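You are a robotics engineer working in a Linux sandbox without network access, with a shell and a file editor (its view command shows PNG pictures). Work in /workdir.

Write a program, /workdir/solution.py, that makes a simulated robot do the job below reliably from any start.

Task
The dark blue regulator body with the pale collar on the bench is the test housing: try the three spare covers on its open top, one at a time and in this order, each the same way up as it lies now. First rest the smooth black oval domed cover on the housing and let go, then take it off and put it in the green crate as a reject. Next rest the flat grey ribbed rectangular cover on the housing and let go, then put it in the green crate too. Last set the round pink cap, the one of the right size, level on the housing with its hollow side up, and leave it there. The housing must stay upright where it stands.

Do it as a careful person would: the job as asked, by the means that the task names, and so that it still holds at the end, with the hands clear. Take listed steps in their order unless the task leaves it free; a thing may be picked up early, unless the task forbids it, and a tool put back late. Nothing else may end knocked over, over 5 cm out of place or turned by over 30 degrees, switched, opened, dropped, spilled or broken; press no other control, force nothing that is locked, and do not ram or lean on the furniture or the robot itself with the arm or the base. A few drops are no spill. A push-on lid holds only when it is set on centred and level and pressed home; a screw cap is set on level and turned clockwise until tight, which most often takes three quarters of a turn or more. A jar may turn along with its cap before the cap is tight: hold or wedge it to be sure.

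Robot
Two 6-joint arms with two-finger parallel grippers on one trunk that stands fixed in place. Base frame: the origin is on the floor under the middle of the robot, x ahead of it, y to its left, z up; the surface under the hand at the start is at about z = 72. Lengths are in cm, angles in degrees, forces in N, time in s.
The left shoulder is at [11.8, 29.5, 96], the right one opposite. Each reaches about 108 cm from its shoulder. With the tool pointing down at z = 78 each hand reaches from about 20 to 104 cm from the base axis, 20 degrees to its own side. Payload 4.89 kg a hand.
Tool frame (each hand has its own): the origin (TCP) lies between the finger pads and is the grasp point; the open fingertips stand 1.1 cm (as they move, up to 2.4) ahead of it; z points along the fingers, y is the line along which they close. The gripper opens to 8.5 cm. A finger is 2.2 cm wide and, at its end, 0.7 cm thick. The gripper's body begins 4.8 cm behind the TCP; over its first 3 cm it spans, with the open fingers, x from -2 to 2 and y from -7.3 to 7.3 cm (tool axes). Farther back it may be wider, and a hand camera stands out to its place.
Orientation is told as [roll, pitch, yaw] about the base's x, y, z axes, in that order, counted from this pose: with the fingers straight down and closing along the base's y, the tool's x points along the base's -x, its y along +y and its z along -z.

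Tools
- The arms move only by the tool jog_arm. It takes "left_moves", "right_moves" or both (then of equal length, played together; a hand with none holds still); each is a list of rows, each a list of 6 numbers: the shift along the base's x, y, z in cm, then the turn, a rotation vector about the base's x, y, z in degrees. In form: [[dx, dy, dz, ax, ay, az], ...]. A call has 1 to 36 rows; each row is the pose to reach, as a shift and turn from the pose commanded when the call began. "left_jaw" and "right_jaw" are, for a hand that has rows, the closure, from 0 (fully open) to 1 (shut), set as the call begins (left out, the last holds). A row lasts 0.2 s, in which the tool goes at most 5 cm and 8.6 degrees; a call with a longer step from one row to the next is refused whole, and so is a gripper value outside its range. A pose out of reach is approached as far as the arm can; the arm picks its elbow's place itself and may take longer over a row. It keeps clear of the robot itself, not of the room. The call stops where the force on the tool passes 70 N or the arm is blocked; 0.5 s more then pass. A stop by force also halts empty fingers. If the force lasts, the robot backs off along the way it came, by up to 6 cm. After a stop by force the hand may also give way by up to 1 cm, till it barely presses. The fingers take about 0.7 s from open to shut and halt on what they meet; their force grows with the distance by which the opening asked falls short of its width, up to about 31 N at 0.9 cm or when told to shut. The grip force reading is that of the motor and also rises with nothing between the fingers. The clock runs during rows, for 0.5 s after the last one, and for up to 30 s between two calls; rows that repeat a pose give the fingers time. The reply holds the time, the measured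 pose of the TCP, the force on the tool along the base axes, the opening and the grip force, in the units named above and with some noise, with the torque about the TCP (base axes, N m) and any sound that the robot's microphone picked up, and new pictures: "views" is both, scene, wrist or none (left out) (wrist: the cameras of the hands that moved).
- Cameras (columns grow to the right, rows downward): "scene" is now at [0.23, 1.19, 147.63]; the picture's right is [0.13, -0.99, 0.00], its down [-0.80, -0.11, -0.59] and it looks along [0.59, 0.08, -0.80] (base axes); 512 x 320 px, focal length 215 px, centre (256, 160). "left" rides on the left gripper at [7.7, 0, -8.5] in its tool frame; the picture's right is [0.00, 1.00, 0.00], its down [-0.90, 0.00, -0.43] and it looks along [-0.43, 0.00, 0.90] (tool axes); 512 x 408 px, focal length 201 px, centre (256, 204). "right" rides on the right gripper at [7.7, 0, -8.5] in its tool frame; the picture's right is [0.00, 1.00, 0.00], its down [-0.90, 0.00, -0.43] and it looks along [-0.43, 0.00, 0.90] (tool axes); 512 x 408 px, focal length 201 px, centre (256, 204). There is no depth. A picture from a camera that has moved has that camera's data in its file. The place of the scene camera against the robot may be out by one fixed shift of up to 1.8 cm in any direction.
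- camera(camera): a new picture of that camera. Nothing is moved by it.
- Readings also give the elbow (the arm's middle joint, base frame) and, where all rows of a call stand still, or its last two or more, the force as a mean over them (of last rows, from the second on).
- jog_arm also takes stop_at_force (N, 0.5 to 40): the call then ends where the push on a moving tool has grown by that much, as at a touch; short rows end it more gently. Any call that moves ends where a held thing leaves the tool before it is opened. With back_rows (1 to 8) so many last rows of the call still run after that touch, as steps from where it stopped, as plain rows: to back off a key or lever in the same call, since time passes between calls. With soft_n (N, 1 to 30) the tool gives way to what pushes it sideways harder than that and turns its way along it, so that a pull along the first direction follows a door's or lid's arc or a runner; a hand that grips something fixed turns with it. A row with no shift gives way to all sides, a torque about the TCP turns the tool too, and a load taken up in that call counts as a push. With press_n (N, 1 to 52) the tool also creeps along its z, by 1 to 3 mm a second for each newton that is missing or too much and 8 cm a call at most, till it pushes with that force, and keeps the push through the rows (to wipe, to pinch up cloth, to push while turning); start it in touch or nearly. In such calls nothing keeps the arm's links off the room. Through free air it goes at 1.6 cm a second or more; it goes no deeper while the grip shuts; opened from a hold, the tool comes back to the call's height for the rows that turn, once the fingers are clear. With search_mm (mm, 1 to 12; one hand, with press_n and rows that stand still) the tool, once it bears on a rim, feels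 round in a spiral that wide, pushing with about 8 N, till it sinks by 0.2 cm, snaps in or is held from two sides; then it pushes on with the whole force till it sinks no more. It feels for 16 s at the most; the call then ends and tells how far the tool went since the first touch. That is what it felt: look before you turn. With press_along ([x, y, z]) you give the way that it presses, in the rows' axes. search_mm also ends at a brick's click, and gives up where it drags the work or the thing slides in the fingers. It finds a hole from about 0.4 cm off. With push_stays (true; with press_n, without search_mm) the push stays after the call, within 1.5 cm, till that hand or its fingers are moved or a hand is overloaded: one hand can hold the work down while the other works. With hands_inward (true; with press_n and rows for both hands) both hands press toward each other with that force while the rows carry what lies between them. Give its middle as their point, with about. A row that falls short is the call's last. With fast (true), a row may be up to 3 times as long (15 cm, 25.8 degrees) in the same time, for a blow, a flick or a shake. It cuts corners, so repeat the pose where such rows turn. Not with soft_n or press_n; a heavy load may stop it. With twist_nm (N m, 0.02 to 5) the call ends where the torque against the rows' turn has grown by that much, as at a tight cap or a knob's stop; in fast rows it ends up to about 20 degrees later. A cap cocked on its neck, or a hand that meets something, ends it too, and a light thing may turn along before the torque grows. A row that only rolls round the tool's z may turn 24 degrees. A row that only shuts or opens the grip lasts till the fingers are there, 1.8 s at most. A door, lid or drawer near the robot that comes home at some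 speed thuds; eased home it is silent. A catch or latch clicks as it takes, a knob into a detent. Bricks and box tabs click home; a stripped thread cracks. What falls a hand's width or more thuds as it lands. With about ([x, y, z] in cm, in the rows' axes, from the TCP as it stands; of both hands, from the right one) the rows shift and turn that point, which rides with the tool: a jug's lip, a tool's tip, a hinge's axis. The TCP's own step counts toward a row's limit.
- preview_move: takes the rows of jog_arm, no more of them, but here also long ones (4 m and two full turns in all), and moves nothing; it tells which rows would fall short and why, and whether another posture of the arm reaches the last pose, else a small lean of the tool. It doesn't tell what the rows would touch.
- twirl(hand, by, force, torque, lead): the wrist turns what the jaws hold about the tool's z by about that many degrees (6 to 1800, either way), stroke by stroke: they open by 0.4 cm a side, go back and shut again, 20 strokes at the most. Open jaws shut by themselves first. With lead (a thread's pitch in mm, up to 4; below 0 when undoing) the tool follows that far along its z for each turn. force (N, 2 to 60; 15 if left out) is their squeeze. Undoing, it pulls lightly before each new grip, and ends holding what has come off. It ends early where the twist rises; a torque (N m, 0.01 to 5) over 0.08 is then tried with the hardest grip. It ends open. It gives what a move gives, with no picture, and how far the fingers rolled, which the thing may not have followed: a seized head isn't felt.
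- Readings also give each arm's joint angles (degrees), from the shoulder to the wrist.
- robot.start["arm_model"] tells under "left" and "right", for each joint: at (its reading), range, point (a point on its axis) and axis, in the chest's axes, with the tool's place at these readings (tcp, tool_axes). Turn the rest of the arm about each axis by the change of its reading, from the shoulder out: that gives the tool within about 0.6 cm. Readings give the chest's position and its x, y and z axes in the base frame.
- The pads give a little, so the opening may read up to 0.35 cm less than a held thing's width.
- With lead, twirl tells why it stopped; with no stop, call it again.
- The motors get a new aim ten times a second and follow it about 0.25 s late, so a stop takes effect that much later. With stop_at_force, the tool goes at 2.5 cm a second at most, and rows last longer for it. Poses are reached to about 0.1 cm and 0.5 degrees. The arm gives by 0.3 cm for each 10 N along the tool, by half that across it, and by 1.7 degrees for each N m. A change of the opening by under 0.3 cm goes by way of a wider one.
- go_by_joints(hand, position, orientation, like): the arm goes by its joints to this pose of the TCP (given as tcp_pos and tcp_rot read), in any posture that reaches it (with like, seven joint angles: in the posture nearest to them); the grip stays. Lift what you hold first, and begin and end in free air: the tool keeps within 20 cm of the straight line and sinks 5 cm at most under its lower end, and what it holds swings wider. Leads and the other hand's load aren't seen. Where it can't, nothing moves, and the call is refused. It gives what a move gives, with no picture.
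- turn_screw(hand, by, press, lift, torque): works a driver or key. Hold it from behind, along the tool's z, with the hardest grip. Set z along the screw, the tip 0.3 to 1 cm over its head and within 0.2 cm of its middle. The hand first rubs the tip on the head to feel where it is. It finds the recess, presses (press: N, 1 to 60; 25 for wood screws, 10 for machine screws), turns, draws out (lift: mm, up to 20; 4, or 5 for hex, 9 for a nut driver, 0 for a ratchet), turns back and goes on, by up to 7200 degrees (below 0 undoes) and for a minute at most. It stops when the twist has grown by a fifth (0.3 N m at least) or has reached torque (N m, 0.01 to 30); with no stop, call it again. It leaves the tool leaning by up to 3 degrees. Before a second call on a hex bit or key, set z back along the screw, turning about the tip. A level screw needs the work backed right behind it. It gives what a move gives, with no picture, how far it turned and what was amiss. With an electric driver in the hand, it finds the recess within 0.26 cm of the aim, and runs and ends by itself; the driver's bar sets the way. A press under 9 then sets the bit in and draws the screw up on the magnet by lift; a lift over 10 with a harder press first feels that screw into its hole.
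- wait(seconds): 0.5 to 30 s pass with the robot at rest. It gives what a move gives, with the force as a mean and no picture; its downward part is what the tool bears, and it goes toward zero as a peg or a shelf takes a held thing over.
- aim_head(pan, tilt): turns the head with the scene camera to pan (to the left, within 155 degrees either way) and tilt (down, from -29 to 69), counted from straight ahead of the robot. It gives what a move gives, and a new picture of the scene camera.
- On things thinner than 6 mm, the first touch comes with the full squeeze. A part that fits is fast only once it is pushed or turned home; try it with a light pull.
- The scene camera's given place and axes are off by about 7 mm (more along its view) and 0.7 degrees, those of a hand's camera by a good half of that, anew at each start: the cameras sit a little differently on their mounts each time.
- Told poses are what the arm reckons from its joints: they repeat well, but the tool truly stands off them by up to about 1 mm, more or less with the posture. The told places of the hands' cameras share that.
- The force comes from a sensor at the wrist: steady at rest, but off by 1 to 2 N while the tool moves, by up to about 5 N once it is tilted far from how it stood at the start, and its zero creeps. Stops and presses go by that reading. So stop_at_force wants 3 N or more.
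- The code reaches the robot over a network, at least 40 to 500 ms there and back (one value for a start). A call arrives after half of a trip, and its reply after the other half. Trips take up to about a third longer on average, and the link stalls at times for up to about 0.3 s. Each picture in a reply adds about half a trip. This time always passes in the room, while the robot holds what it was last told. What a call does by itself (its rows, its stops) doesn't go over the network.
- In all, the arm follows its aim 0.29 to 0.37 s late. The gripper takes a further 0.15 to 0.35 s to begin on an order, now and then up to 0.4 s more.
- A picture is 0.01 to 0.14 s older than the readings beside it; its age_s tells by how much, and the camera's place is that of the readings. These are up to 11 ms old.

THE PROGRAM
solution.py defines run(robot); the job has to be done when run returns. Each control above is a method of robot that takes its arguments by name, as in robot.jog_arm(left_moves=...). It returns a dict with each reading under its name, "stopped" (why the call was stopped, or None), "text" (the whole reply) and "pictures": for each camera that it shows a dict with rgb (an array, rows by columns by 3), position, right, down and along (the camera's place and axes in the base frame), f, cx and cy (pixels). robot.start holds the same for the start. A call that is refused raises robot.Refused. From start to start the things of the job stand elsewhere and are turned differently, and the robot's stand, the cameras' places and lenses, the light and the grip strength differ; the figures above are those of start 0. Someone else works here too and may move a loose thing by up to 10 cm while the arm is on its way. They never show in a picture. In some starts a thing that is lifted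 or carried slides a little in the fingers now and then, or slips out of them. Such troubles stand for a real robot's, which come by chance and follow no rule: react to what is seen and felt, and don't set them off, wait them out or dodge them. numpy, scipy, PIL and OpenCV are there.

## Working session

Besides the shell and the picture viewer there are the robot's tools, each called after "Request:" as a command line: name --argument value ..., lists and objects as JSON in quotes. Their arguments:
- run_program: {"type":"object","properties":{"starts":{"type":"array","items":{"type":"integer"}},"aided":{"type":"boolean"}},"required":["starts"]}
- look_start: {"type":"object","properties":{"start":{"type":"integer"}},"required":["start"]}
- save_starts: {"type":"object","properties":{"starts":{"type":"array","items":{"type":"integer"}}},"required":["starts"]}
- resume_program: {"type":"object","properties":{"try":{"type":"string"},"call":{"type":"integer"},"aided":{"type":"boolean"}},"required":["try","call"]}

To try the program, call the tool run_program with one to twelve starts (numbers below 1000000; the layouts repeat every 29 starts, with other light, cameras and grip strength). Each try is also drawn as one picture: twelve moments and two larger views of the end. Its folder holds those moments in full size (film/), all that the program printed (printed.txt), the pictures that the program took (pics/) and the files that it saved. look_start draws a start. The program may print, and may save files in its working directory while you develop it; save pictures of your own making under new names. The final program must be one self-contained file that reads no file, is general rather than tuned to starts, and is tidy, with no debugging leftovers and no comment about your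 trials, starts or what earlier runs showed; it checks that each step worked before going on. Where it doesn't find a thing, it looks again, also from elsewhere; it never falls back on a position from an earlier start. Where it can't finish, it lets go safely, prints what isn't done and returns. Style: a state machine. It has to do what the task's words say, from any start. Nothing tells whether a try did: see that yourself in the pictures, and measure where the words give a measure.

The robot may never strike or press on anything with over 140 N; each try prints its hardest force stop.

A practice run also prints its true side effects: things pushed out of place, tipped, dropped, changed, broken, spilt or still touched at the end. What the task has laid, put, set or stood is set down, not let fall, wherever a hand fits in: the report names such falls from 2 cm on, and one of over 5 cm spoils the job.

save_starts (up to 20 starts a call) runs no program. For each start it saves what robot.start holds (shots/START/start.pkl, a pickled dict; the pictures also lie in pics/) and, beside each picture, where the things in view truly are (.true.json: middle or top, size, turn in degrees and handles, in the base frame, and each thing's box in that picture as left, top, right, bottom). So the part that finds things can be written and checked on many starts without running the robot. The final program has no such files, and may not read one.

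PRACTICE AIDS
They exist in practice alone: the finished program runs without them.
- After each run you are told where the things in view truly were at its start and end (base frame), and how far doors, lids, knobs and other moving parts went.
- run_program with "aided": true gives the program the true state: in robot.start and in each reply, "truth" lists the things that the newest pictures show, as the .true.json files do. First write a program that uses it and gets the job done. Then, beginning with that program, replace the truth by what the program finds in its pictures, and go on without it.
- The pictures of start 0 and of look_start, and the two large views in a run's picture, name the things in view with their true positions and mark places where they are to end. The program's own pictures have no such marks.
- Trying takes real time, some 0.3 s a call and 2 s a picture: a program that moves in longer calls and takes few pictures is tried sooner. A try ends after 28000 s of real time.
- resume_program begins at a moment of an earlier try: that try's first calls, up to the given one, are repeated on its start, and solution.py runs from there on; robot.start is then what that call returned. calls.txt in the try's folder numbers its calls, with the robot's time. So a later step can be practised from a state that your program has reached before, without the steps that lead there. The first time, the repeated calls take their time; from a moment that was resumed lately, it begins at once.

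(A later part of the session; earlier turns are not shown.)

```bash
cd /workdir; cat > tools_list.py <<'E'
import json,glob,pickle
for s in range(40):
    T={}
    for f in glob.glob(f'shots/{s}/pics/*.true.json'):
        for t in json.load(open(f))['things']: T[t['name']]=t
    st=pickle.load(open(f'shots/{s}/start.pkl','rb'))
    print(s, st['left_tcp_pos'], st['right_tcp_pos'], st['head pan, tilt'], st['chest position'], [st['pictures'][k]['f'] for k in st['pictures']])
    for n in sorted(T):
        t=T[n]
        if 'centre' in t: print('    ',n[:14].ljust(14),t['centre'],t['size'],t['yaw'],t['tilt'],t['foot_top_z'])
E
python3 tools_list.py
```

```text
0 [53.03, 49.05, 114.29] [46.85, -7.43, 113.48] [7.7, 53.6] [0.02, -0.0, 96.01] [215.1, 200.9, 200.9]
     bottle cap     [45.2, 33.7, 72.8] [3.8, 3.7, 1.6] 138.0 0 [72.0, 73.6]
     domed plastic  [45.0, 19.1, 73.4] [8.0, 7.8, 2.8] -154.0 0 [72.0, 74.8]
     green crate    [40.5, -19.1, 80.5] [40.0, 30.0, 17.0] -90.0 0 [72.0, 89.0]
     open cream sac [50.7, 77.5, 81.6] [37.8, 39.1, 19.2] -90.0 0 [72.0, 91.2]
     regulator body [86.4, 22.2, 74.6] [6.2, 6.0, 4.5] -100.0 0 [72.4, 76.9]
     ribbed plastic [61.8, 18.3, 72.6] [6.4, 4.8, 0.5] -60.0 0 [72.4, 72.9]
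1 [55.91, 43.3, 114.55] [54.85, -11.69, 111.07] [-21.3, 60.6] [0.0, 0.02, 96.02] [196.6, 200.9, 200.9]
     bottle cap     [42.3, 37.0, 72.8] [3.8, 3.7, 1.6] -6.0 0 [72.0, 73.6]
     broken plastic [64.9, -22.0, 73.4] [4.2, 2.8, 1.1] 156.0 90 [71.4, 75.3]
     cap nut        [69.6, 3.7, 72.7] [2.2, 2.1, 1.5] -79.0 0 [72.0, 73.5]
     club hammer    [61.7, 2.0, 73.9] [9.6, 25.8, 3.7] -93.0 2 [71.6, 76.1]
     cold chisel    [73.8, -11.6, 73.1] [16.8, 2.3, 1.8] -99.0 0 [72.1, 74.0]
     domed plastic  [40.7, 14.6, 73.4] [8.0, 7.8, 2.8] 143.0 0 [72.0, 74.8]
     green crate    [35.5, -24.1, 80.5] [40.0, 30.0, 17.0] -90.0 0 [72.0, 89.0]
     grey sack end  [70.3, -29.1, 72.2] [20.4, 7.8, 0.4] -90.0 0 [72.0, 72.4]
     pipe bush      [76.3, -3.4, 73.6] [3.2, 3.2, 1.2] -77.0 63 [71.6, 75.7]
     plastic chip   [70.2, -18.7, 72.9] [2.2, 2.8, 1.2] -87.0 26 [71.8, 74.0]
     regulator body [81.4, 17.2, 74.6] [6.2, 6.0, 4.5] -100.0 0 [72.4, 76.9]
     ribbed plastic [58.8, 15.7, 72.6] [6.4, 4.8, 0.5] -12.0 0 [72.4, 72.9]
     yellow sack en [66.7, -9.9, 72.2] [17.8, 30.0, 0.4] -90.0 0 [72.0, 72.4]
2 [56.71, 36.95, 119.25] [53.48, -16.87, 112.19] [-20.3, 53.7] [-0.01, -0.01, 96.0] [251.9, 200.9, 200.9]
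     bottle cap     [47.0, 22.3, 72.8] [3.8, 3.7, 1.6] -143.0 0 [72.0, 73.6]
     broken plastic [69.9, -22.0, 73.4] [4.2, 2.8, 1.1] 156.0 90 [71.4, 75.3]
     domed plastic  [46.1, 11.7, 73.4] [8.0, 7.8, 2.8] -21.0 0 [72.0, 74.8]
     green crate    [40.5, -24.1, 80.5] [40.0, 30.0, 17.0] -90.0 0 [72.0, 89.0]
     regulator body [86.4, 17.2, 74.6] [6.2, 6.0, 4.5] -100.0 0 [72.4, 76.9]
     ribbed plastic [62.5, 15.6, 72.6] [6.4, 4.8, 0.5] -32.0 0 [72.4, 72.9]
     yellow sack en [71.7, -9.9, 72.2] [17.8, 30.0, 0.4] -90.0 0 [72.0, 72.4]
3 [59.94, 45.36, 117.26] [54.01, -14.98, 110.75] [-5.6, 59.6] [-0.01, 0.0, 95.99] [206.7, 200.9, 200.9]
     bottle cap     [41.3, 34.1, 72.8] [3.8, 3.7, 1.6] -14.0 0 [72.0, 73.6]
     broken pipe cl [76.0, -21.4, 72.6] [4.5, 4.1, 1.3] -76.0 0 [72.0, 73.3]
     broken plastic [64.9, -22.0, 73.4] [4.2, 2.8, 1.1] 156.0 90 [71.4, 75.3]
     club hammer    [61.7, 2.0, 73.9] [9.6, 25.8, 3.7] -93.0 2 [71.6, 76.1]
     cold chisel    [73.8, -11.6, 73.1] [16.8, 2.3, 1.8] -99.0 0 [72.1, 74.0]
     domed plastic  [39.5, 6.4, 73.4] [8.0, 7.8, 2.8] 19.0 0 [72.0, 74.8]
     green crate    [35.5, -24.1, 80.5] [40.0, 30.0, 17.0] -90.0 0 [72.0, 89.0]
     grey sack end  [70.3, -29.2, 72.2] [20.4, 7.8, 0.4] -90.0 0 [72.0, 72.4]
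     pipe bush      [76.3, -3.4, 73.6] [3.2, 3.2, 1.2] -77.0 63 [71.6, 75.7]
     plastic chip   [70.2, -18.8, 72.9] [2.2, 2.8, 1.2] -87.0 26 [71.8, 74.0]
     regulator body [81.4, 17.2, 74.6] [6.2, 6.0, 4.5] -100.0 0 [72.4, 76.9]
     ribbed plastic [53.8, 15.3, 72.6] [6.4, 4.8, 0.5] 93.0 0 [72.4, 72.9]
     rubber gasket  [75.3, -27.2, 73.4] [9.2, 9.1, 0.7] -91.0 8 [72.3, 74.5]
     yellow sack en [66.7, -9.9, 72.2] [17.8, 30.0, 0.4] -90.0 0 [72.0, 72.4]
4 [61.14, 45.19, 112.55] [54.27, -14.13, 115.0] [7.0, 62.2] [-0.01, 0.01, 95.99] [204.4, 200.9, 200.9]
     black sandal   [75.4, 52.6, 75.6] [25.5, 10.2, 3.9] 68.0 22 [71.1, 80.1]
     bottle cap     [44.1, 34.8, 72.8] [3.8, 3.7, 1.6] 34.0 0 [72.0, 73.6]
     brass nipple   [74.0, 31.9, 72.9] [3.5, 1.5, 1.3] 6.0 8 [72.0, 73.7]
     broken plastic [80.8, 35.0, 74.1] [2.5, 1.4, 1.5] 86.0 87 [72.7, 75.4]
     broken plastic [64.9, -27.0, 73.4] [4.2, 2.8, 1.1] 156.0 90 [71.4, 75.3]
     domed plastic  [44.7, 11.4, 73.4] [8.0, 7.8, 2.8] -98.0 0 [72.0, 74.8]
     green crate    [35.5, -29.1, 80.5] [40.0, 30.0, 17.0] -90.0 0 [72.0, 89.0]
     open cream sac [45.7, 67.5, 81.6] [37.8, 39.1, 19.2] -90.0 0 [72.0, 91.2]
     plastic nipple [77.4, 39.6, 73.4] [3.9, 3.8, 2.8] 145.0 0 [72.0, 74.8]
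     regulator body [81.4, 12.2, 74.6] [6.2, 6.0, 4.5] -100.0 0 [72.4, 76.9]
     ribbed plastic [59.6, 7.6, 72.6] [6.4, 4.8, 0.5] -77.0 0 [72.4, 72.9]
     threaded plast [78.3, 36.4, 74.2] [3.6, 3.5, 1.8] -149.0 6 [73.0, 75.3]
     trodden white  [61.5, 68.6, 73.7] [38.1, 26.8, 3.5] -90.0 0 [72.0, 75.5]
     yellow sack en [66.7, -14.9, 72.2] [17.8, 30.0, 0.4] -90.0 0 [72.0, 72.4]
5 [50.1, 42.62, 116.31] [53.93, -15.47, 116.77] [-18.0, 64.5] [0.01, 0.01, 96.0] [252.3, 200.9, 200.9]
     bottle cap     [47.5, 32.4, 72.8] [3.8, 3.7, 1.6] -71.0 0 [72.0, 73.6]
     domed plastic  [42.9, 17.2, 73.4] [8.0, 7.8, 2.8] -21.0 0 [72.0, 74.8]
     regulator body [81.4, 17.2, 74.6] [6.2, 6.0, 4.5] -100.0 0 [72.4, 76.9]
     ribbed plastic [55.1, 15.3, 72.6] [6.4, 4.8, 0.5] -137.0 0 [72.4, 72.9]
6 [48.75, 27.65, 115.28] [54.62, -12.56, 111.77] [-21.6, 51.9] [0.01, -0.01, 96.0] [251.3, 200.9, 200.9]
     bottle cap     [41.5, 29.1, 72.8] [3.8, 3.7, 1.6] 161.0 0 [72.0, 73.6]
     broken plastic [64.9, -22.0, 73.4] [4.2, 2.8, 1.1] 156.0 90 [71.4, 75.3]
     cap nut        [69.6, 3.7, 72.7] [2.2, 2.1, 1.5] -79.0 0 [72.0, 73.5]
     club hammer    [61.7, 2.0, 73.9] [9.6, 25.8, 3.7] -93.0 2 [71.6, 76.1]
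     cold chisel    [73.8, -11.6, 73.1] [16.8, 2.3, 1.8] -99.0 0 [72.1, 74.0]
     domed plastic  [40.7, 17.4, 73.4] [8.0, 7.8, 2.8] 127.0 0 [72.0, 74.8]
     green crate    [35.5, -24.1, 80.5] [40.0, 30.0, 17.0] -90.0 0 [72.0, 89.0]
     grey sack end  [70.3, -29.1, 72.2] [20.4, 7.8, 0.4] -90.0 0 [72.0, 72.4]
     pipe bush      [76.3, -3.4, 73.6] [3.2, 3.2, 1.2] -77.0 63 [71.6, 75.7]
     plastic chip   [70.2, -18.7, 72.9] [2.2, 2.8, 1.2] -86.0 26 [71.8, 74.0]
     regulator body [81.4, 17.2, 74.6] [6.2, 6.0, 4.5] -100.0 0 [72.4, 76.9]
     ribbed plastic [56.0, 13.0, 72.6] [6.4, 4.8, 0.5] -90.0 0 [72.4, 72.9]
     yellow sack en [66.7, -9.9, 72.2] [17.8, 30.0, 0.4] -90.0 0 [72.0, 72.4]
7 [60.31, 46.86, 114.84] [54.32, -13.53, 110.55] [-19.0, 54.0] [0.0, 0.01, 96.01] [203.8, 200.9, 200.9]
     black sandal   [75.4, 52.6, 75.6] [25.5, 10.2, 3.9] 68.0 22 [71.1, 80.1]
     bottle cap     [46.4, 35.3, 72.8] [3.8, 3.7, 1.6] 38.0 0 [72.0, 73.6]
     broken plastic [64.9, -27.0, 73.4] [4.2, 2.8, 1.1] 156.0 90 [71.4, 75.3]
     cap nut        [69.6, -1.3, 72.7] [2.2, 2.1, 1.5] -79.0 0 [72.0, 73.5]
     club hammer    [61.7, -3.0, 73.9] [9.6, 25.8, 3.7] -93.0 2 [71.6, 76.1]
     cold chisel    [73.8, -16.6, 73.1] [16.8, 2.3, 1.8] -99.0 0 [72.1, 74.0]
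     domed plastic  [44.1, 19.5, 73.4] [8.0, 7.8, 2.8] 49.0 0 [72.0, 74.8]
     green crate    [35.5, -29.1, 80.5] [40.0, 30.0, 17.0] -90.0 0 [72.0, 89.0]
     open cream sac [45.7, 67.5, 81.6] [37.8, 39.1, 19.2] -90.0 0 [72.0, 91.2]
     pipe bush      [76.3, -8.4, 73.6] [3.2, 3.2, 1.2] -77.0 63 [71.6, 75.7]
     plastic chip   [70.2, -23.8, 72.9] [2.2, 2.8, 1.2] -87.0 26 [71.8, 74.0]
     regulator body [81.4, 12.2, 74.6] [6.2, 6.0, 4.5] -100.0 0 [72.4, 76.9]
     ribbed plastic [55.1, 7.0, 72.6] [6.4, 4.8, 0.5] 12.0 0 [72.4, 72.9]
     yellow sack en [66.7, -14.9, 72.2] [17.8, 30.0, 0.4] -90.0 0 [72.0, 72.4]
     zinc shard     [76.0, -2.3, 73.0] [2.5, 2.1, 1.4] -87.0 90 [71.7, 74.2]
8 [48.1, 37.52, 112.4] [55.27, -9.57, 111.13] [0.9, 49.3] [-0.01, -0.01, 96.0] [194.0, 200.9, 200.9]
     bottle cap     [48.2, 32.3, 72.8] [3.8, 3.7, 1.6] 141.0 0 [72.0, 73.6]
     broken plastic [64.9, -22.0, 73.4] [4.2, 2.8, 1.1] 156.0 90 [71.4, 75.3]
     cap nut        [69.6, 3.7, 72.7] [2.2, 2.1, 1.5] -79.0 0 [72.0, 73.5]
     club hammer    [61.7, 2.0, 73.9] [9.6, 25.8, 3.7] -93.0 2 [71.6, 76.1]
     cold chisel    [73.8, -11.6, 73.1] [16.8, 2.3, 1.8] -99.0 0 [72.1, 74.0]
     domed plastic  [44.2, 14.2, 73.4] [8.0, 7.8, 2.8] 75.0 0 [72.0, 74.8]
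     green crate    [35.5, -24.1, 80.5] [40.0, 30.0, 17.0] -90.0 0 [72.0, 89.0]
     pipe bush      [76.3, -3.4, 73.6] [3.2, 3.2, 1.2] -77.0 63 [71.6, 75.7]
     plastic chip   [70.2, -18.7, 72.9] [2.2, 2.8, 1.2] -86.0 26 [71.8, 74.0]
     regulator body [81.4, 17.2, 74.6] [6.2, 6.0, 4.5] -100.0 0 [72.4, 76.9]
     ribbed plastic [56.2, 14.4, 72.6] [6.4, 4.8, 0.5] -76.0 0 [72.4, 72.9]
     trodden yellow [63.9, 27.7, 72.2] [46.1, 24.4, 0.4] -90.0 0 [72.0, 72.4]
     yellow sack en [66.7, -9.9, 72.2] [17.8, 30.0, 0.4] -90.0 0 [72.0, 72.4]
9 [49.14, 26.99, 113.47] [46.72, -8.25, 116.07] [-10.3, 60.2] [-0.01, -0.0, 96.01] [216.6, 200.9, 200.9]
     bottle cap     [44.4, 36.2, 72.8] [3.8, 3.7, 1.6] -108.0 0 [72.0, 73.6]
     domed plastic  [41.1, 6.3, 73.4] [8.0, 7.8, 2.8] 148.0 0 [72.0, 74.8]
     green crate    [35.5, -24.1, 80.5] [40.0, 30.0, 17.0] -90.0 0 [72.0, 89.0]
     regulator body [81.4, 17.2, 74.6] [6.2, 6.0, 4.5] -100.0 0 [72.4, 76.9]
     ribbed plastic [54.6, 13.3, 72.6] [6.4, 4.8, 0.5] 145.0 0 [72.4, 72.9]
     trodden yellow [63.9, 27.7, 72.2] [46.1, 24.4, 0.4] -90.0 0 [72.0, 72.4]
10 [54.07, 37.43, 110.96] [46.92, -7.11, 114.03] [2.5, 60.5] [0.0, 0.01, 95.99] [202.3, 200.9, 200.9]
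     bottle cap     [42.0, 37.9, 72.8] [3.8, 3.7, 1.6] -1.0 0 [72.0, 73.6]
     brass nipple   [74.0, 36.9, 72.9] [3.5, 1.5, 1.3] 6.0 8 [72.0, 73.7]
     domed plastic  [40.7, 17.1, 73.4] [8.0, 7.8, 2.8] 14.0 0 [72.0, 74.8]
     green crate    [35.5, -24.1, 80.5] [40.0, 30.0, 17.0] -90.0 0 [72.0, 89.0]
     plastic cap    [72.0, 27.6, 73.2] [4.3, 4.2, 1.7] 146.0 0 [72.4, 74.1]
     regulator body [81.4, 17.2, 74.6] [6.2, 6.0, 4.5] -100.0 0 [72.4, 76.9]
     ribbed plastic [58.6, 13.5, 72.6] [6.4, 4.8, 0.5] 138.0 0 [72.4, 72.9]
     rubber diaphra [76.8, 33.7, 73.6] [4.0, 3.9, 0.6] -81.0 46 [71.7, 75.5]
     threaded plast [74.0, 22.0, 74.1] [3.4, 3.3, 1.7] -1.0 90 [72.0, 76.1]
     trodden yellow [63.9, 27.7, 72.2] [46.1, 24.4, 0.4] -90.0 0 [72.0, 72.4]
11 [47.39, 29.94, 118.01] [46.84, -7.48, 114.73] [0.0, 50.8] [0.0, -0.0, 96.0] [233.9, 200.9, 200.9]
     bottle cap     [51.6, 43.0, 72.8] [3.8, 3.7, 1.6] 103.0 0 [72.0, 73.6]
     domed plastic  [45.1, 11.6, 73.4] [8.0, 7.8, 2.8] 162.0 0 [72.0, 74.8]
     green crate    [40.5, -19.1, 80.5] [40.0, 30.0, 17.0] -90.0 0 [72.0, 89.0]
     regulator body [86.4, 22.2, 74.6] [6.2, 6.0, 4.5] -100.0 0 [72.4, 76.9]
     ribbed plastic [60.7, 19.4, 72.6] [6.4, 4.8, 0.5] 143.0 0 [72.4, 72.9]
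12 [53.32, 36.87, 114.21] [46.93, -6.98, 115.89] [-13.6, 50.3] [-0.0, -0.01, 95.99] [200.6, 200.9, 200.9]
     bottle cap     [51.3, 24.7, 72.8] [3.8, 3.7, 1.6] 117.0 0 [72.0, 73.6]
     domed plastic  [45.8, 7.0, 73.4] [8.0, 7.8, 2.8] -25.0 0 [72.0, 74.8]
     green crate    [40.5, -24.1, 80.5] [40.0, 30.0, 17.0] -90.0 0 [72.0, 89.0]
     regulator body [86.4, 17.2, 74.6] [6.2, 6.0, 4.5] -100.0 0 [72.4, 76.9]
     ribbed plastic [63.8, 14.3, 72.6] [6.4, 4.8, 0.5] 36.0 0 [72.4, 72.9]
13 [51.48, 39.34, 120.43] [55.3, -9.31, 112.66] [-8.2, 48.8] [0.01, -0.0, 96.0] [250.0, 200.9, 200.9]
     bottle cap     [45.9, 31.0, 72.8] [3.8, 3.7, 1.6] 128.0 0 [72.0, 73.6]
     broken plastic [69.9, -17.0, 73.4] [4.2, 2.8, 1.1] 156.0 90 [71.4, 75.3]
     domed plastic  [47.3, 8.9, 73.4] [8.0, 7.8, 2.8] -165.0 0 [72.0, 74.8]
     green crate    [40.5, -19.1, 80.5] [40.0, 30.0, 17.0] -90.0 0 [72.0, 89.0]
     plastic chip   [75.2, -13.7, 72.9] [2.2, 2.8, 1.2] -86.0 26 [71.8, 74.0]
     regulator body [86.4, 22.2, 74.6] [6.2, 6.0, 4.5] -100.0 0 [72.4, 76.9]
     ribbed plastic [62.3, 18.9, 72.6] [6.4, 4.8, 0.5] -13.0 0 [72.4, 72.9]
     yellow sack en [71.7, -4.9, 72.2] [17.8, 30.0, 0.4] -90.0 0 [72.0, 72.4]
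14 [52.8, 36.33, 114.51] [46.98, -6.75, 113.32] [-18.1, 63.9] [-0.0, -0.0, 96.01] [205.5, 200.9, 200.9]
     bottle cap     [53.4, 21.6, 72.8] [3.8, 3.7, 1.6] 178.0 0 [72.0, 73.6]
     domed plastic  [44.7, 22.5, 73.4] [8.0, 7.8, 2.8] -146.0 0 [72.0, 74.8]
     green crate    [40.5, -19.1, 80.5] [40.0, 30.0, 17.0] -90.0 0 [72.0, 89.0]
     regulator body [86.4, 22.2, 74.6] [6.2, 6.0, 4.5] -100.0 0 [72.4, 76.9]
     ribbed plastic [61.0, 18.0, 72.6] [6.4, 4.8, 0.5] -90.0 0 [72.4, 72.9]
15 [55.9, 40.44, 117.7] [55.1, -10.31, 111.49] [-6.0, 53.7] [0.0, 0.01, 95.99] [214.5, 200.9, 200.9]
     bottle cap     [45.3, 34.2, 72.8] [3.8, 3.7, 1.6] 67.0 0 [72.0, 73.6]
     broken plastic [69.9, -22.0, 73.4] [4.2, 2.8, 1.1] 156.0 90 [71.4, 75.3]
     club hammer    [66.7, 2.0, 73.9] [9.6, 25.8, 3.7] -93.0 2 [71.6, 76.1]
     domed plastic  [45.1, 11.4, 73.4] [8.0, 7.8, 2.8] 126.0 0 [72.0, 74.8]
     green crate    [40.5, -24.1, 80.5] [40.0, 30.0, 17.0] -90.0 0 [72.0, 89.0]
     plastic chip   [75.2, -18.7, 72.9] [2.2, 2.8, 1.2] -86.0 26 [71.8, 74.0]
     regulator body [86.4, 17.2, 74.6] [6.2, 6.0, 4.5] -100.0 0 [72.4, 76.9]
     ribbed plastic [61.0, 13.0, 72.6] [6.4, 4.8, 0.5] -90.0 0 [72.4, 72.9]
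     yellow sack en [71.7, -9.9, 72.2] [17.8, 30.0, 0.4] -90.0 0 [72.0, 72.4]
16 [57.39, 35.76, 114.55] [54.13, -14.46, 110.21] [0.6, 60.9] [0.01, -0.01, 96.01] [197.3, 200.9, 200.9]
     bottle cap     [40.4, 32.3, 72.8] [3.8, 3.7, 1.6] 4.0 0 [72.0, 73.6]
     brass nipple   [74.0, 31.9, 72.9] [3.5, 1.5, 1.3] 6.0 8 [72.0, 73.7]
     broken plastic [64.9, -27.0, 73.4] [4.2, 2.8, 1.1] 156.0 90 [71.4, 75.3]
     cap nut        [69.6, -1.3, 72.7] [2.2, 2.1, 1.5] -79.0 0 [72.0, 73.5]
     club hammer    [61.7, -3.0, 73.9] [9.6, 25.8, 3.7] -93.0 2 [71.6, 76.1]
     cold chisel    [73.8, -16.6, 73.1] [16.8, 2.3, 1.8] -99.0 0 [72.1, 74.0]
     domed plastic  [42.8, 13.4, 73.4] [8.0, 7.8, 2.8] 120.0 0 [72.0, 74.8]
     green crate    [35.5, -29.1, 80.5] [40.0, 30.0, 17.0] -90.0 0 [72.0, 89.0]
     grey sack end  [70.3, -34.2, 72.2] [20.4, 7.8, 0.4] -90.0 0 [72.0, 72.4]
     pipe bush      [76.3, -8.4, 73.6] [3.2, 3.2, 1.2] -77.0 63 [71.6, 75.7]
     plastic chip   [70.2, -23.8, 72.9] [2.2, 2.8, 1.2] -87.0 26 [71.8, 74.0]
     regulator body [81.4, 12.2, 74.6] [6.2, 6.0, 4.5] -100.0 0 [72.4, 76.9]
     ribbed plastic [59.4, 7.9, 72.6] [6.4, 4.8, 0.5] -168.0 0 [72.4, 72.9]
     yellow sack en [66.7, -14.9, 72.2] [17.8, 30.0, 0.4] -90.0 0 [72.0, 72.4]
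     zinc shard     [76.0, -2.3, 73.0] [2.5, 2.1, 1.4] -87.0 90 [71.7, 74.2]
17 [48.59, 27.95, 118.43] [53.07, -18.02, 119.2] [-15.0, 45.6] [-0.02, 0.01, 96.03] [224.3, 200.9, 200.9]
     bottle cap     [55.8, 23.0, 72.8] [3.8, 3.7, 1.6] -90.0 0 [72.0, 73.6]
     domed plastic  [50.5, 9.1, 73.4] [8.0, 7.8, 2.8] -59.0 0 [72.0, 74.8]
     green crate    [45.5, -24.1, 80.5] [40.0, 30.0, 17.0] -90.0 0 [72.0, 89.0]
     regulator body [91.4, 17.2, 74.6] [6.2, 6.0, 4.5] -100.0 0 [72.4, 76.9]
     ribbed plastic [66.0, 13.0, 72.6] [6.4, 4.8, 0.5] -90.0 0 [72.4, 72.9]
18 [58.46, 42.6, 113.69] [46.73, -8.14, 115.86] [8.3, 64.5] [-0.03, 0.02, 96.01] [196.1, 200.9, 200.9]
     bottle cap     [47.6, 38.7, 72.8] [3.8, 3.7, 1.6] 30.0 0 [72.0, 73.6]
     brass nipple   [74.0, 36.9, 72.9] [3.5, 1.5, 1.3] 6.0 8 [72.0, 73.7]
     domed plastic  [40.6, 8.2, 73.4] [8.0, 7.8, 2.8] 119.0 0 [72.0, 74.8]
< truncated lines 190-199 >
...e    [35.5, -24.1, 80.5] [40.0, 30.0, 17.0] -90.0 0 [72.0, 89.0]
     regulator body [81.4, 17.2, 74.6] [6.2, 6.0, 4.5] -100.0 0 [72.4, 76.9]
     ribbed plastic [59.9, 15.5, 72.6] [6.4, 4.8, 0.5] -101.0 0 [72.4, 72.9]
     trodden yellow [63.9, 27.7, 72.2] [46.1, 24.4, 0.4] -90.0 0 [72.0, 72.4]
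20 [46.68, 30.98, 120.13] [46.77, -8.19, 115.2] [11.7, 47.4] [0.01, 0.0, 95.99] [191.3, 200.9, 200.9]
     bottle cap     [49.9, 40.9, 72.8] [3.8, 3.7, 1.6] 153.0 0 [72.0, 73.6]
     domed plastic  [45.5, 10.2, 73.4] [8.0, 7.8, 2.8] 108.0 0 [72.0, 74.8]
     green crate    [40.5, -19.1, 80.5] [40.0, 30.0, 17.0] -90.0 0 [72.0, 89.0]
     regulator body [86.4, 22.2, 74.6] [6.2, 6.0, 4.5] -100.0 0 [72.4, 76.9]
     ribbed plastic [61.0, 18.0, 72.6] [6.4, 4.8, 0.5] -90.0 0 [72.4, 72.9]
21 [58.51, 36.36, 117.19] [45.39, -13.76, 121.09] [-2.4, 55.2] [-0.0, 0.01, 96.0] [208.7, 200.9, 200.9]
     bottle cap     [48.0, 22.6, 72.8] [3.8, 3.7, 1.6] -153.0 0 [72.0, 73.6]
     domed plastic  [41.1, 10.9, 73.4] [8.0, 7.8, 2.8] 87.0 0 [72.0, 74.8]
     regulator body [81.4, 17.2, 74.6] [6.2, 6.0, 4.5] -100.0 0 [72.4, 76.9]
     ribbed plastic [56.2, 13.9, 72.6] [6.4, 4.8, 0.5] 127.0 0 [72.4, 72.9]
22 [45.43, 32.84, 119.38] [55.34, -8.81, 110.21] [12.7, 51.6] [0.0, 0.01, 96.0] [218.1, 200.9, 200.9]
     bottle cap     [51.8, 37.3, 72.8] [3.8, 3.7, 1.6] 101.0 0 [72.0, 73.6]
     broken plastic [69.9, -17.0, 73.4] [4.2, 2.8, 1.1] 156.0 90 [71.4, 75.3]
     club hammer    [66.7, 7.0, 73.9] [9.6, 25.8, 3.7] -93.0 2 [71.6, 76.1]
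     cold chisel    [78.8, -6.6, 73.1] [16.8, 2.3, 1.8] -99.0 0 [72.1, 74.0]
     domed plastic  [44.7, 23.3, 73.4] [8.0, 7.8, 2.8] -11.0 0 [72.0, 74.8]
     green crate    [40.5, -19.1, 80.5] [40.0, 30.0, 17.0] -90.0 0 [72.0, 89.0]
     grey sack end  [75.3, -24.2, 72.2] [20.4, 7.8, 0.4] -90.0 0 [72.0, 72.4]
     plastic chip   [75.2, -13.8, 72.9] [2.2, 2.8, 1.2] -87.0 26 [71.8, 74.0]
     regulator body [86.4, 22.2, 74.6] [6.2, 6.0, 4.5] -100.0 0 [72.4, 76.9]
     ribbed plastic [60.3, 20.4, 72.6] [6.4, 4.8, 0.5] -85.0 0 [72.4, 72.9]
     yellow sack en [71.7, -4.9, 72.2] [17.8, 30.0, 0.4] -90.0 0 [72.0, 72.4]
23 [48.15, 36.83, 115.46] [46.84, -7.46, 119.28] [-10.5, 53.0] [-0.02, 0.0, 95.98] [229.3, 200.9, 200.9]
     bottle cap     [43.0, 35.8, 72.8] [3.8, 3.7, 1.6] -77.0 0 [72.0, 73.6]
     domed plastic  [40.6, 6.6, 73.4] [8.0, 7.8, 2.8] -170.0 0 [72.0, 74.8]
     regulator body [81.4, 17.2, 74.6] [6.2, 6.0, 4.5] -100.0 0 [72.4, 76.9]
     ribbed plastic [57.9, 12.9, 72.6] [6.4, 4.8, 0.5] -4.0 0 [72.4, 72.9]
24 [49.71, 35.95, 115.06] [38.79, -2.26, 120.04] [-10.5, 53.2] [-0.0, -0.0, 96.0] [233.2, 200.9, 200.9]
     bottle cap     [43.0, 37.6, 72.8] [3.8, 3.7, 1.6] 34.0 0 [72.0, 73.6]
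     domed plastic  [43.6, 19.2, 73.4] [8.0, 7.8, 2.8] 147.0 0 [72.0, 74.8]
     regulator body [81.4, 22.2, 74.6] [6.2, 6.0, 4.5] -100.0 0 [72.4, 76.9]
     ribbed plastic [56.5, 19.7, 72.6] [6.4, 4.8, 0.5] -172.0 0 [72.4, 72.9]
25 [48.14, 28.82, 115.58] [53.9, -15.33, 116.17] [-1.8, 58.8] [0.0, -0.0, 95.98] [266.0, 200.9, 200.9]
     bottle cap     [42.0, 26.6, 72.8] [3.8, 3.7, 1.6] -178.0 0 [72.0, 73.6]
     broken plastic [64.9, -22.0, 73.4] [4.2, 2.8, 1.1] 156.0 90 [71.4, 75.3]
     domed plastic  [41.3, 3.4, 73.4] [8.0, 7.8, 2.8] 10.0 0 [72.0, 74.8]
     green crate    [35.5, -24.1, 80.5] [40.0, 30.0, 17.0] -90.0 0 [72.0, 89.0]
     regulator body [81.4, 17.2, 74.6] [6.2, 6.0, 4.5] -100.0 0 [72.4, 76.9]
     ribbed plastic [58.4, 13.9, 72.6] [6.4, 4.8, 0.5] 69.0 0 [72.4, 72.9]
26 [50.38, 32.42, 113.1] [53.84, -15.61, 112.17] [1.4, 56.1] [-0.01, 0.0, 95.99] [203.8, 200.9, 200.9]
     bottle cap     [45.7, 37.8, 72.8] [3.8, 3.7, 1.6] 88.0 0 [72.0, 73.6]
     broken plastic [69.9, -22.0, 73.4] [4.2, 2.8, 1.1] 156.0 90 [71.4, 75.3]
     domed plastic  [47.6, 18.6, 73.4] [8.0, 7.8, 2.8] -16.0 0 [72.0, 74.8]
     green crate    [40.5, -24.1, 80.5] [40.0, 30.0, 17.0] -90.0 0 [72.0, 89.0]
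     plastic chip   [75.2, -18.7, 72.9] [2.2, 2.8, 1.2] -86.0 26 [71.8, 74.0]
     regulator body [86.4, 17.2, 74.6] [6.2, 6.0, 4.5] -100.0 0 [72.4, 76.9]
     ribbed plastic [64.5, 14.2, 72.6] [6.4, 4.8, 0.5] -73.0 0 [72.4, 72.9]
     yellow sack en [71.7, -9.9, 72.2] [17.8, 30.0, 0.4] -90.0 0 [72.0, 72.4]
27 [53.36, 39.94, 112.48] [55.32, -9.22, 111.0] [5.4, 52.4] [-0.01, -0.01, 96.0] [221.5, 200.9, 200.9]
     bottle cap     [46.6, 43.3, 72.8] [3.8, 3.7, 1.6] -51.0 0 [72.0, 73.6]
     broken plastic [64.9, -17.0, 73.4] [4.2, 2.8, 1.1] 156.0 90 [71.4, 75.3]
     club hammer    [61.7, 7.0, 73.9] [9.6, 25.8, 3.7] -93.0 2 [71.6, 76.1]
     cold chisel    [73.8, -6.6, 73.1] [16.8, 2.3, 1.8] -99.0 0 [72.1, 74.0]
     domed plastic  [39.8, 8.7, 73.4] [8.0, 7.8, 2.8] 108.0 0 [72.0, 74.8]
     green crate    [35.5, -19.1, 80.5] [40.0, 30.0, 17.0] -90.0 0 [72.0, 89.0]
     grey sack end  [70.3, -24.1, 72.2] [20.4, 7.8, 0.4] -90.0 0 [72.0, 72.4]
     pipe bush      [76.3, 1.6, 73.6] [3.2, 3.2, 1.2] -77.0 63 [71.6, 75.7]
     plastic cap    [72.0, 32.6, 73.2] [4.3, 4.2, 1.7] 146.0 0 [72.4, 74.1]
     plastic chip   [70.2, -13.7, 72.9] [2.2, 2.8, 1.2] -86.0 26 [71.8, 74.0]
     regulator body [81.4, 22.2, 74.6] [6.2, 6.0, 4.5] -100.0 0 [72.4, 76.9]
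     ribbed plastic [57.7, 20.7, 72.6] [6.4, 4.8, 0.5] 39.0 0 [72.4, 72.9]
     threaded plast [74.6, 34.2, 74.3] [4.2, 4.1, 2.0] 3.0 34 [71.9, 76.7]
     trodden yellow [63.9, 32.7, 72.2] [46.1, 24.4, 0.4] -90.0 0 [72.0, 72.4]
     yellow sack en [66.7, -4.9, 72.2] [17.8, 30.0, 0.4] -90.0 0 [72.0, 72.4]
28 [63.73, 38.16, 112.14] [47.12, -5.55, 118.39] [-10.3, 56.5] [-0.01, 0.0, 96.0] [196.0, 200.9, 200.9]
     bottle cap     [47.6, 32.5, 72.8] [3.8, 3.7, 1.6] -137.0 0 [72.0, 73.6]
     brass nipple   [74.0, 36.9, 72.9] [3.5, 1.5, 1.3] 6.0 8 [72.0, 73.7]
     broken plastic [79.9, 37.4, 73.0] [3.9, 2.1, 1.9] 13.0 83 [71.1, 74.9]
     domed plastic  [44.1, 19.5, 73.4] [8.0, 7.8, 2.8] 84.0 0 [72.0, 74.8]
     plastic cap    [72.0, 27.5, 73.2] [4.3, 4.2, 1.7] 146.0 0 [72.4, 74.1]
     plastic collar [78.5, 37.6, 72.7] [5.2, 5.2, 1.4] -90.0 0 [72.0, 73.4]
     plastic nipple [77.4, 44.6, 73.4] [3.9, 3.8, 2.8] 145.0 0 [72.0, 74.8]
     regulator body [81.4, 17.2, 74.6] [6.2, 6.0, 4.5] -100.0 0 [72.4, 76.9]
     ribbed plastic [56.5, 14.8, 72.6] [6.4, 4.8, 0.5] -87.0 0 [72.4, 72.9]
     rubber diaphra [76.8, 33.7, 73.6] [4.0, 3.9, 0.6] -81.0 46 [71.7, 75.5]
     threaded plast [78.4, 41.4, 74.2] [3.6, 3.5, 1.8] -149.0 6 [73.0, 75.3]
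     trodden yellow [63.9, 27.7, 72.2] [46.1, 24.4, 0.4] -90.0 0 [72.0, 72.4]
29 [48.51, 44.88, 114.41] [46.62, -8.93, 115.43] [5.0, 52.7] [-0.01, 0.0, 96.01] [249.0, 200.9, 200.9]
     bottle cap     [45.2, 33.7, 72.8] [3.8, 3.7, 1.6] 138.0 0 [72.0, 73.6]
     domed plastic  [45.0, 19.1, 73.4] [8.0, 7.8, 2.8] -154.0 0 [72.0, 74.8]
     green crate    [40.5, -19.1, 80.5] [40.0, 30.0, 17.0] -90.0 0 [72.0, 89.0]
     regulator body [86.4, 22.2, 74.6] [6.2, 6.0, 4.5] -100.0 0 [72.4, 76.9]
     ribbed plastic [61.8, 18.3, 72.6] [6.4, 4.8, 0.5] -60.0 0 [72.4, 72.9]
30 [63.99, 47.5, 111.03] [46.31, -10.3, 117.01] [12.7, 60.7] [-0.01, 0.01, 96.01] [200.1, 200.9, 200.9]
     black sandal   [75.4, 57.6, 75.6] [25.5, 10.2, 3.9] 68.0 22 [71.1, 80.1]
     bottle cap     [42.3, 37.0, 72.8] [3.8, 3.7, 1.6] -6.0 0 [72.0, 73.6]
     brass nipple   [74.0, 36.9, 72.9] [3.5, 1.5, 1.3] 6.0 8 [72.0, 73.7]
     broken plastic [81.5, 42.4, 73.2] [5.4, 5.2, 2.4] -111.0 0 [72.0, 74.4]
     domed plastic  [40.7, 14.6, 73.4] [8.0, 7.8, 2.8] 143.0 0 [72.0, 74.8]
     green crate    [35.5, -24.1, 80.5] [40.0, 30.0, 17.0] -90.0 0 [72.0, 89.0]
     plastic collar [78.5, 37.6, 72.7] [5.2, 5.2, 1.4] -90.0 0 [72.0, 73.4]
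     plastic nipple [77.4, 44.6, 73.4] [3.9, 3.8, 2.8] 145.0 0 [72.0, 74.8]
     regulator body [81.4, 17.2, 74.6] [6.2, 6.0, 4.5] -100.0 0 [72.4, 76.9]
     ribbed plastic [58.8, 15.7, 72.6] [6.4, 4.8, 0.5] -12.0 0 [72.4, 72.9]
     rubber diaphra [76.8, 33.7, 73.6] [4.0, 3.9, 0.6] -81.0 46 [71.7, 75.5]
     threaded plast [74.6, 29.2, 74.3] [4.2, 4.1, 2.0] 3.0 34 [71.9, 76.7]
31 [57.1, 32.0, 112.76] [46.24, -10.66, 117.51] [-23.8, 57.9] [-0.01, -0.0, 95.99] [248.2, 200.9, 200.9]
     bottle cap     [47.0, 22.3, 72.8] [3.8, 3.7, 1.6] -143.0 0 [72.0, 73.6]
     domed plastic  [46.1, 11.7, 73.4] [8.0, 7.8, 2.8] -21.0 0 [72.0, 74.8]
     green crate    [40.5, -24.1, 80.5] [40.0, 30.0, 17.0] -90.0 0 [72.0, 89.0]
     plastic cap    [77.0, 27.6, 73.2] [4.3, 4.2, 1.7] 146.0 0 [72.4, 74.1]
     regulator body [86.4, 17.2, 74.6] [6.2, 6.0, 4.5] -100.0 0 [72.4, 76.9]
     ribbed plastic [62.5, 15.6, 72.6] [6.4, 4.8, 0.5] -32.0 0 [72.4, 72.9]
     threaded plast [79.6, 29.2, 74.3] [4.2, 4.1, 2.0] 3.0 34 [71.9, 76.7]
     trodden yellow [68.9, 27.7, 72.2] [46.1, 24.4, 0.4] -90.0 0 [72.0, 72.4]
32 [65.79, 41.47, 110.8] [53.71, -16.07, 118.29] [-12.9, 54.2] [0.01, 0.0, 96.02] [248.4, 200.9, 200.9]
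     black sandal   [75.4, 57.6, 75.6] [25.5, 10.2, 3.9] 68.0 22 [71.1, 80.1]
     bottle cap     [41.3, 34.1, 72.8] [3.8, 3.7, 1.6] -14.0 0 [72.0, 73.6]
     brass nipple   [74.0, 36.9, 72.9] [3.5, 1.5, 1.3] 6.0 8 [72.0, 73.7]
     broken plastic [79.9, 37.4, 73.0] [3.9, 2.1, 1.9] 13.0 83 [71.1, 74.9]
     domed plastic  [39.5, 6.4, 73.4] [8.0, 7.8, 2.8] 19.0 0 [72.0, 74.8]
     plastic cap    [72.0, 27.5, 73.2] [4.3, 4.2, 1.7] 146.0 0 [72.4, 74.1]
     plastic collar [79.2, 31.2, 74.0] [4.6, 4.6, 1.1] -96.0 4 [73.3, 74.7]
     plastic nipple [77.4, 44.6, 73.4] [3.9, 3.8, 2.8] 145.0 0 [72.0, 74.8]
     regulator body [81.4, 17.2, 74.6] [6.2, 6.0, 4.5] -100.0 0 [72.4, 76.9]
     ribbed plastic [53.8, 15.3, 72.6] [6.4, 4.8, 0.5] 93.0 0 [72.4, 72.9]
     rubber diaphra [76.8, 33.7, 73.6] [4.0, 3.9, 0.6] -81.0 46 [71.7, 75.5]
     threaded plast [74.6, 29.2, 74.3] [4.2, 4.1, 2.0] 3.0 34 [71.9, 76.7]
33 [46.42, 31.52, 118.66] [45.95, -11.82, 118.75] [-17.8, 62.0] [-0.01, 0.0, 95.99] [251.6, 200.9, 200.9]
     bottle cap     [44.1, 34.8, 72.8] [3.8, 3.7, 1.6] 34.0 0 [72.0, 73.6]
     domed plastic  [44.7, 11.4, 73.4] [8.0, 7.8, 2.8] -98.0 0 [72.0, 74.8]
     regulator body [81.4, 12.2, 74.6] [6.2, 6.0, 4.5] -100.0 0 [72.4, 76.9]
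     ribbed plastic [59.6, 7.6, 72.6] [6.4, 4.8, 0.5] -77.0 0 [72.4, 72.9]
34 [60.98, 36.41, 111.97] [53.72, -16.04, 114.47] [-8.8, 53.9] [-0.0, 0.01, 96.01] [238.1, 200.9, 200.9]
     bottle cap     [47.5, 32.4, 72.8] [3.8, 3.7, 1.6] -71.0 0 [72.0, 73.6]
     brass nipple   [74.0, 36.9, 72.9] [3.5, 1.5, 1.3] 6.0 8 [72.0, 73.7]
     broken plastic [80.8, 40.0, 74.1] [2.5, 1.4, 1.5] 86.0 87 [72.7, 75.4]
     domed plastic  [42.9, 17.2, 73.4] [8.0, 7.8, 2.8] -21.0 0 [72.0, 74.8]
     green crate    [34.7, -27.6, 80.5] [40.0, 30.0, 17.0] -90.0 0 [72.0, 89.0]
     plastic cap    [72.0, 27.6, 73.2] [4.3, 4.2, 1.7] 146.0 0 [72.4, 74.1]
     plastic collar [79.2, 31.3, 74.0] [4.6, 4.6, 1.1] -96.0 4 [73.3, 74.7]
     plastic nipple [77.4, 44.6, 73.4] [3.9, 3.8, 2.8] 145.0 0 [72.0, 74.8]
     regulator body [81.4, 17.2, 74.6] [6.2, 6.0, 4.5] -100.0 0 [72.4, 76.9]
     ribbed plastic [55.1, 15.3, 72.6] [6.4, 4.8, 0.5] -136.0 0 [72.4, 72.9]
     rubber diaphra [76.8, 33.7, 73.6] [4.0, 3.9, 0.6] -81.0 46 [71.7, 75.5]
     threaded plast [74.0, 22.0, 74.1] [3.4, 3.3, 1.7] -1.0 90 [72.0, 76.1]
     trodden yellow [63.9, 27.7, 72.2] [46.1, 24.4, 0.4] -90.0 0 [72.0, 72.4]
35 [64.95, 37.77, 112.2] [45.84, -12.22, 120.24] [-3.9, 61.5] [-0.01, 0.01, 95.98] [212.9, 200.9, 200.9]
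     bottle cap     [41.5, 29.1, 72.8] [3.8, 3.7, 1.6] 161.0 0 [72.0, 73.6]
     brass nipple   [74.0, 36.9, 72.9] [3.5, 1.5, 1.3] 6.0 8 [72.0, 73.7]
     broken plastic [79.9, 37.4, 73.0] [3.9, 2.1, 1.9] 13.0 83 [71.1, 74.9]
     domed plastic  [40.7, 17.4, 73.4] [8.0, 7.8, 2.8] 127.0 0 [72.0, 74.8]
     plastic cap    [72.0, 27.6, 73.2] [4.3, 4.2, 1.7] 146.0 0 [72.4, 74.1]
     plastic collar [78.5, 37.6, 72.7] [5.2, 5.2, 1.4] -90.0 0 [72.0, 73.4]
     plastic nipple [77.4, 44.6, 73.4] [3.9, 3.8, 2.8] 145.0 0 [72.0, 74.8]
     regulator body [81.4, 17.2, 74.6] [6.2, 6.0, 4.5] -100.0 0 [72.4, 76.9]
     ribbed plastic [56.0, 13.0, 72.6] [6.4, 4.8, 0.5] -90.0 0 [72.4, 72.9]
     rubber diaphra [76.8, 33.7, 73.6] [4.0, 3.9, 0.6] -81.0 46 [71.7, 75.5]
     threaded plast [78.3, 41.4, 74.2] [3.6, 3.5, 1.8] -149.0 6 [73.0, 75.3]
     trodden yellow [63.9, 27.7, 72.2] [46.1, 24.4, 0.4] -90.0 0 [72.0, 72.4]
36 [46.21, 31.55, 113.51] [46.93, -6.97, 119.45] [-13.3, 55.2] [-0.01, 0.02, 96.0] [223.9, 200.9, 200.9]
     bottle cap     [46.4, 35.3, 72.8] [3.8, 3.7, 1.6] 38.0 0 [72.0, 73.6]
     domed plastic  [44.1, 19.5, 73.4] [8.0, 7.8, 2.8] 49.0 0 [72.0, 74.8]
     regulator body [81.4, 12.2, 74.6] [6.2, 6.0, 4.5] -100.0 0 [72.4, 76.9]
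     ribbed plastic [55.1, 7.0, 72.6] [6.4, 4.8, 0.5] 12.0 0 [72.4, 72.9]
37 [56.89, 47.44, 114.49] [53.66, -16.25, 114.72] [1.7, 52.7] [-0.01, -0.0, 96.02] [207.2, 200.9, 200.9]
     bottle cap     [48.2, 32.3, 72.8] [3.8, 3.7, 1.6] 141.0 0 [72.0, 73.6]
     broken plastic [64.9, -22.0, 73.4] [4.2, 2.8, 1.1] 156.0 90 [71.4, 75.3]
     domed plastic  [44.2, 14.2, 73.4] [8.0, 7.8, 2.8] 75.0 0 [72.0, 74.8]
     green crate    [35.5, -24.1, 80.5] [40.0, 30.0, 17.0] -90.0 0 [72.0, 89.0]
     open cream sac [45.7, 72.5, 81.6] [37.8, 39.1, 19.2] -90.0 0 [72.0, 91.2]
     regulator body [81.4, 17.2, 74.6] [6.2, 6.0, 4.5] -100.0 0 [72.4, 76.9]
     ribbed plastic [56.2, 14.4, 72.6] [6.4, 4.8, 0.5] -76.0 0 [72.4, 72.9]
     yellow sack en [66.7, -9.9, 72.2] [17.8, 30.0, 0.4] -90.0 0 [72.0, 72.4]
38 [48.38, 35.84, 120.05] [55.26, -9.53, 111.85] [1.2, 50.9] [-0.01, -0.01, 96.01] [221.7, 200.9, 200.9]
     bottle cap     [44.4, 36.2, 72.8] [3.8, 3.7, 1.6] -108.0 0 [72.0, 73.6]
     broken plastic [64.9, -22.0, 73.4] [4.2, 2.8, 1.1] 156.0 90 [71.4, 75.3]
     cap nut        [69.6, 3.7, 72.7] [2.2, 2.1, 1.5] -79.0 0 [72.0, 73.5]
     club hammer    [61.7, 2.0, 73.9] [9.6, 25.8, 3.7] -93.0 2 [71.6, 76.1]
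     cold chisel    [73.8, -11.6, 73.1] [16.8, 2.3, 1.8] -99.0 0 [72.1, 74.0]
     domed plastic  [41.1, 6.3, 73.4] [8.0, 7.8, 2.8] 148.0 0 [72.0, 74.8]
     green crate    [35.5, -24.1, 80.5] [40.0, 30.0, 17.0] -90.0 0 [72.0, 89.0]
     pipe bush      [76.3, -3.4, 73.6] [3.2, 3.2, 1.2] -77.0 63 [71.6, 75.7]
     plastic chip   [70.2, -18.7, 72.9] [2.2, 2.8, 1.2] -86.0 26 [71.8, 74.0]
     regulator body [81.4, 17.2, 74.6] [6.2, 6.0, 4.5] -100.0 0 [72.4, 76.9]
     ribbed plastic [54.6, 13.3, 72.6] [6.4, 4.8, 0.5] 145.0 0 [72.4, 72.9]
     yellow sack en [66.7, -9.9, 72.2] [17.8, 30.0, 0.4] -90.0 0 [72.0, 72.4]
39 [45.73, 32.45, 120.09] [46.93, -6.79, 116.42] [0.2, 53.7] [-0.0, -0.02, 96.0] [207.7, 200.9, 200.9]
     bottle cap     [42.0, 37.9, 72.8] [3.8, 3.7, 1.6] -1.0 0 [72.0, 73.6]
     domed plastic  [40.7, 17.1, 73.4] [8.0, 7.8, 2.8] 14.0 0 [72.0, 74.8]
     green crate    [35.5, -24.1, 80.5] [40.0, 30.0, 17.0] -90.0 0 [72.0, 89.0]
     regulator body [81.4, 17.2, 74.6] [6.2, 6.0, 4.5] -100.0 0 [72.4, 76.9]
     ribbed plastic [58.6, 13.5, 72.6] [6.4, 4.8, 0.5] 138.0 0 [72.4, 72.9]
```

```bash
cd /workdir; mkdir -p dev; cat > dev/mont.py <<'E'
import sys, cv2, numpy as np
def mont(files, out, cols=2, sc=1.0):
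    ims=[cv2.imread(f) if isinstance(f,str) else f for f in files]
    ims=[cv2.resize(i,None,fx=sc,fy=sc,interpolation=cv2.INTER_CUBIC) for i in ims]
    h=max(i.shape[0] for i in ims); w=max(i.shape[1] for i in ims)
    rows=(len(ims)+cols-1)//cols
    M=np.zeros((rows*h,cols*w,3),np.uint8)
    for k,i in enumerate(ims):
        M[(k//cols)*h:(k//cols)*h+i.shape[0],(k%cols)*w:(k%cols)*w+i.shape[1]]=i
    cv2.imwrite(out,M)
if __name__=='__main__':
    mont(sys.argv[4:],sys.argv[1],int(sys.argv[2]),float(sys.argv[3]))
E
python3 dev/mont.py dev/a.png 1 3 shots/0/pics/000_scene.png; python3 dev/mont.py dev/b.png 3 1.2 shots/{1,2,3,4,5,6,7,8,9}/pics/000_scene.png
```

```text
(no output)
```

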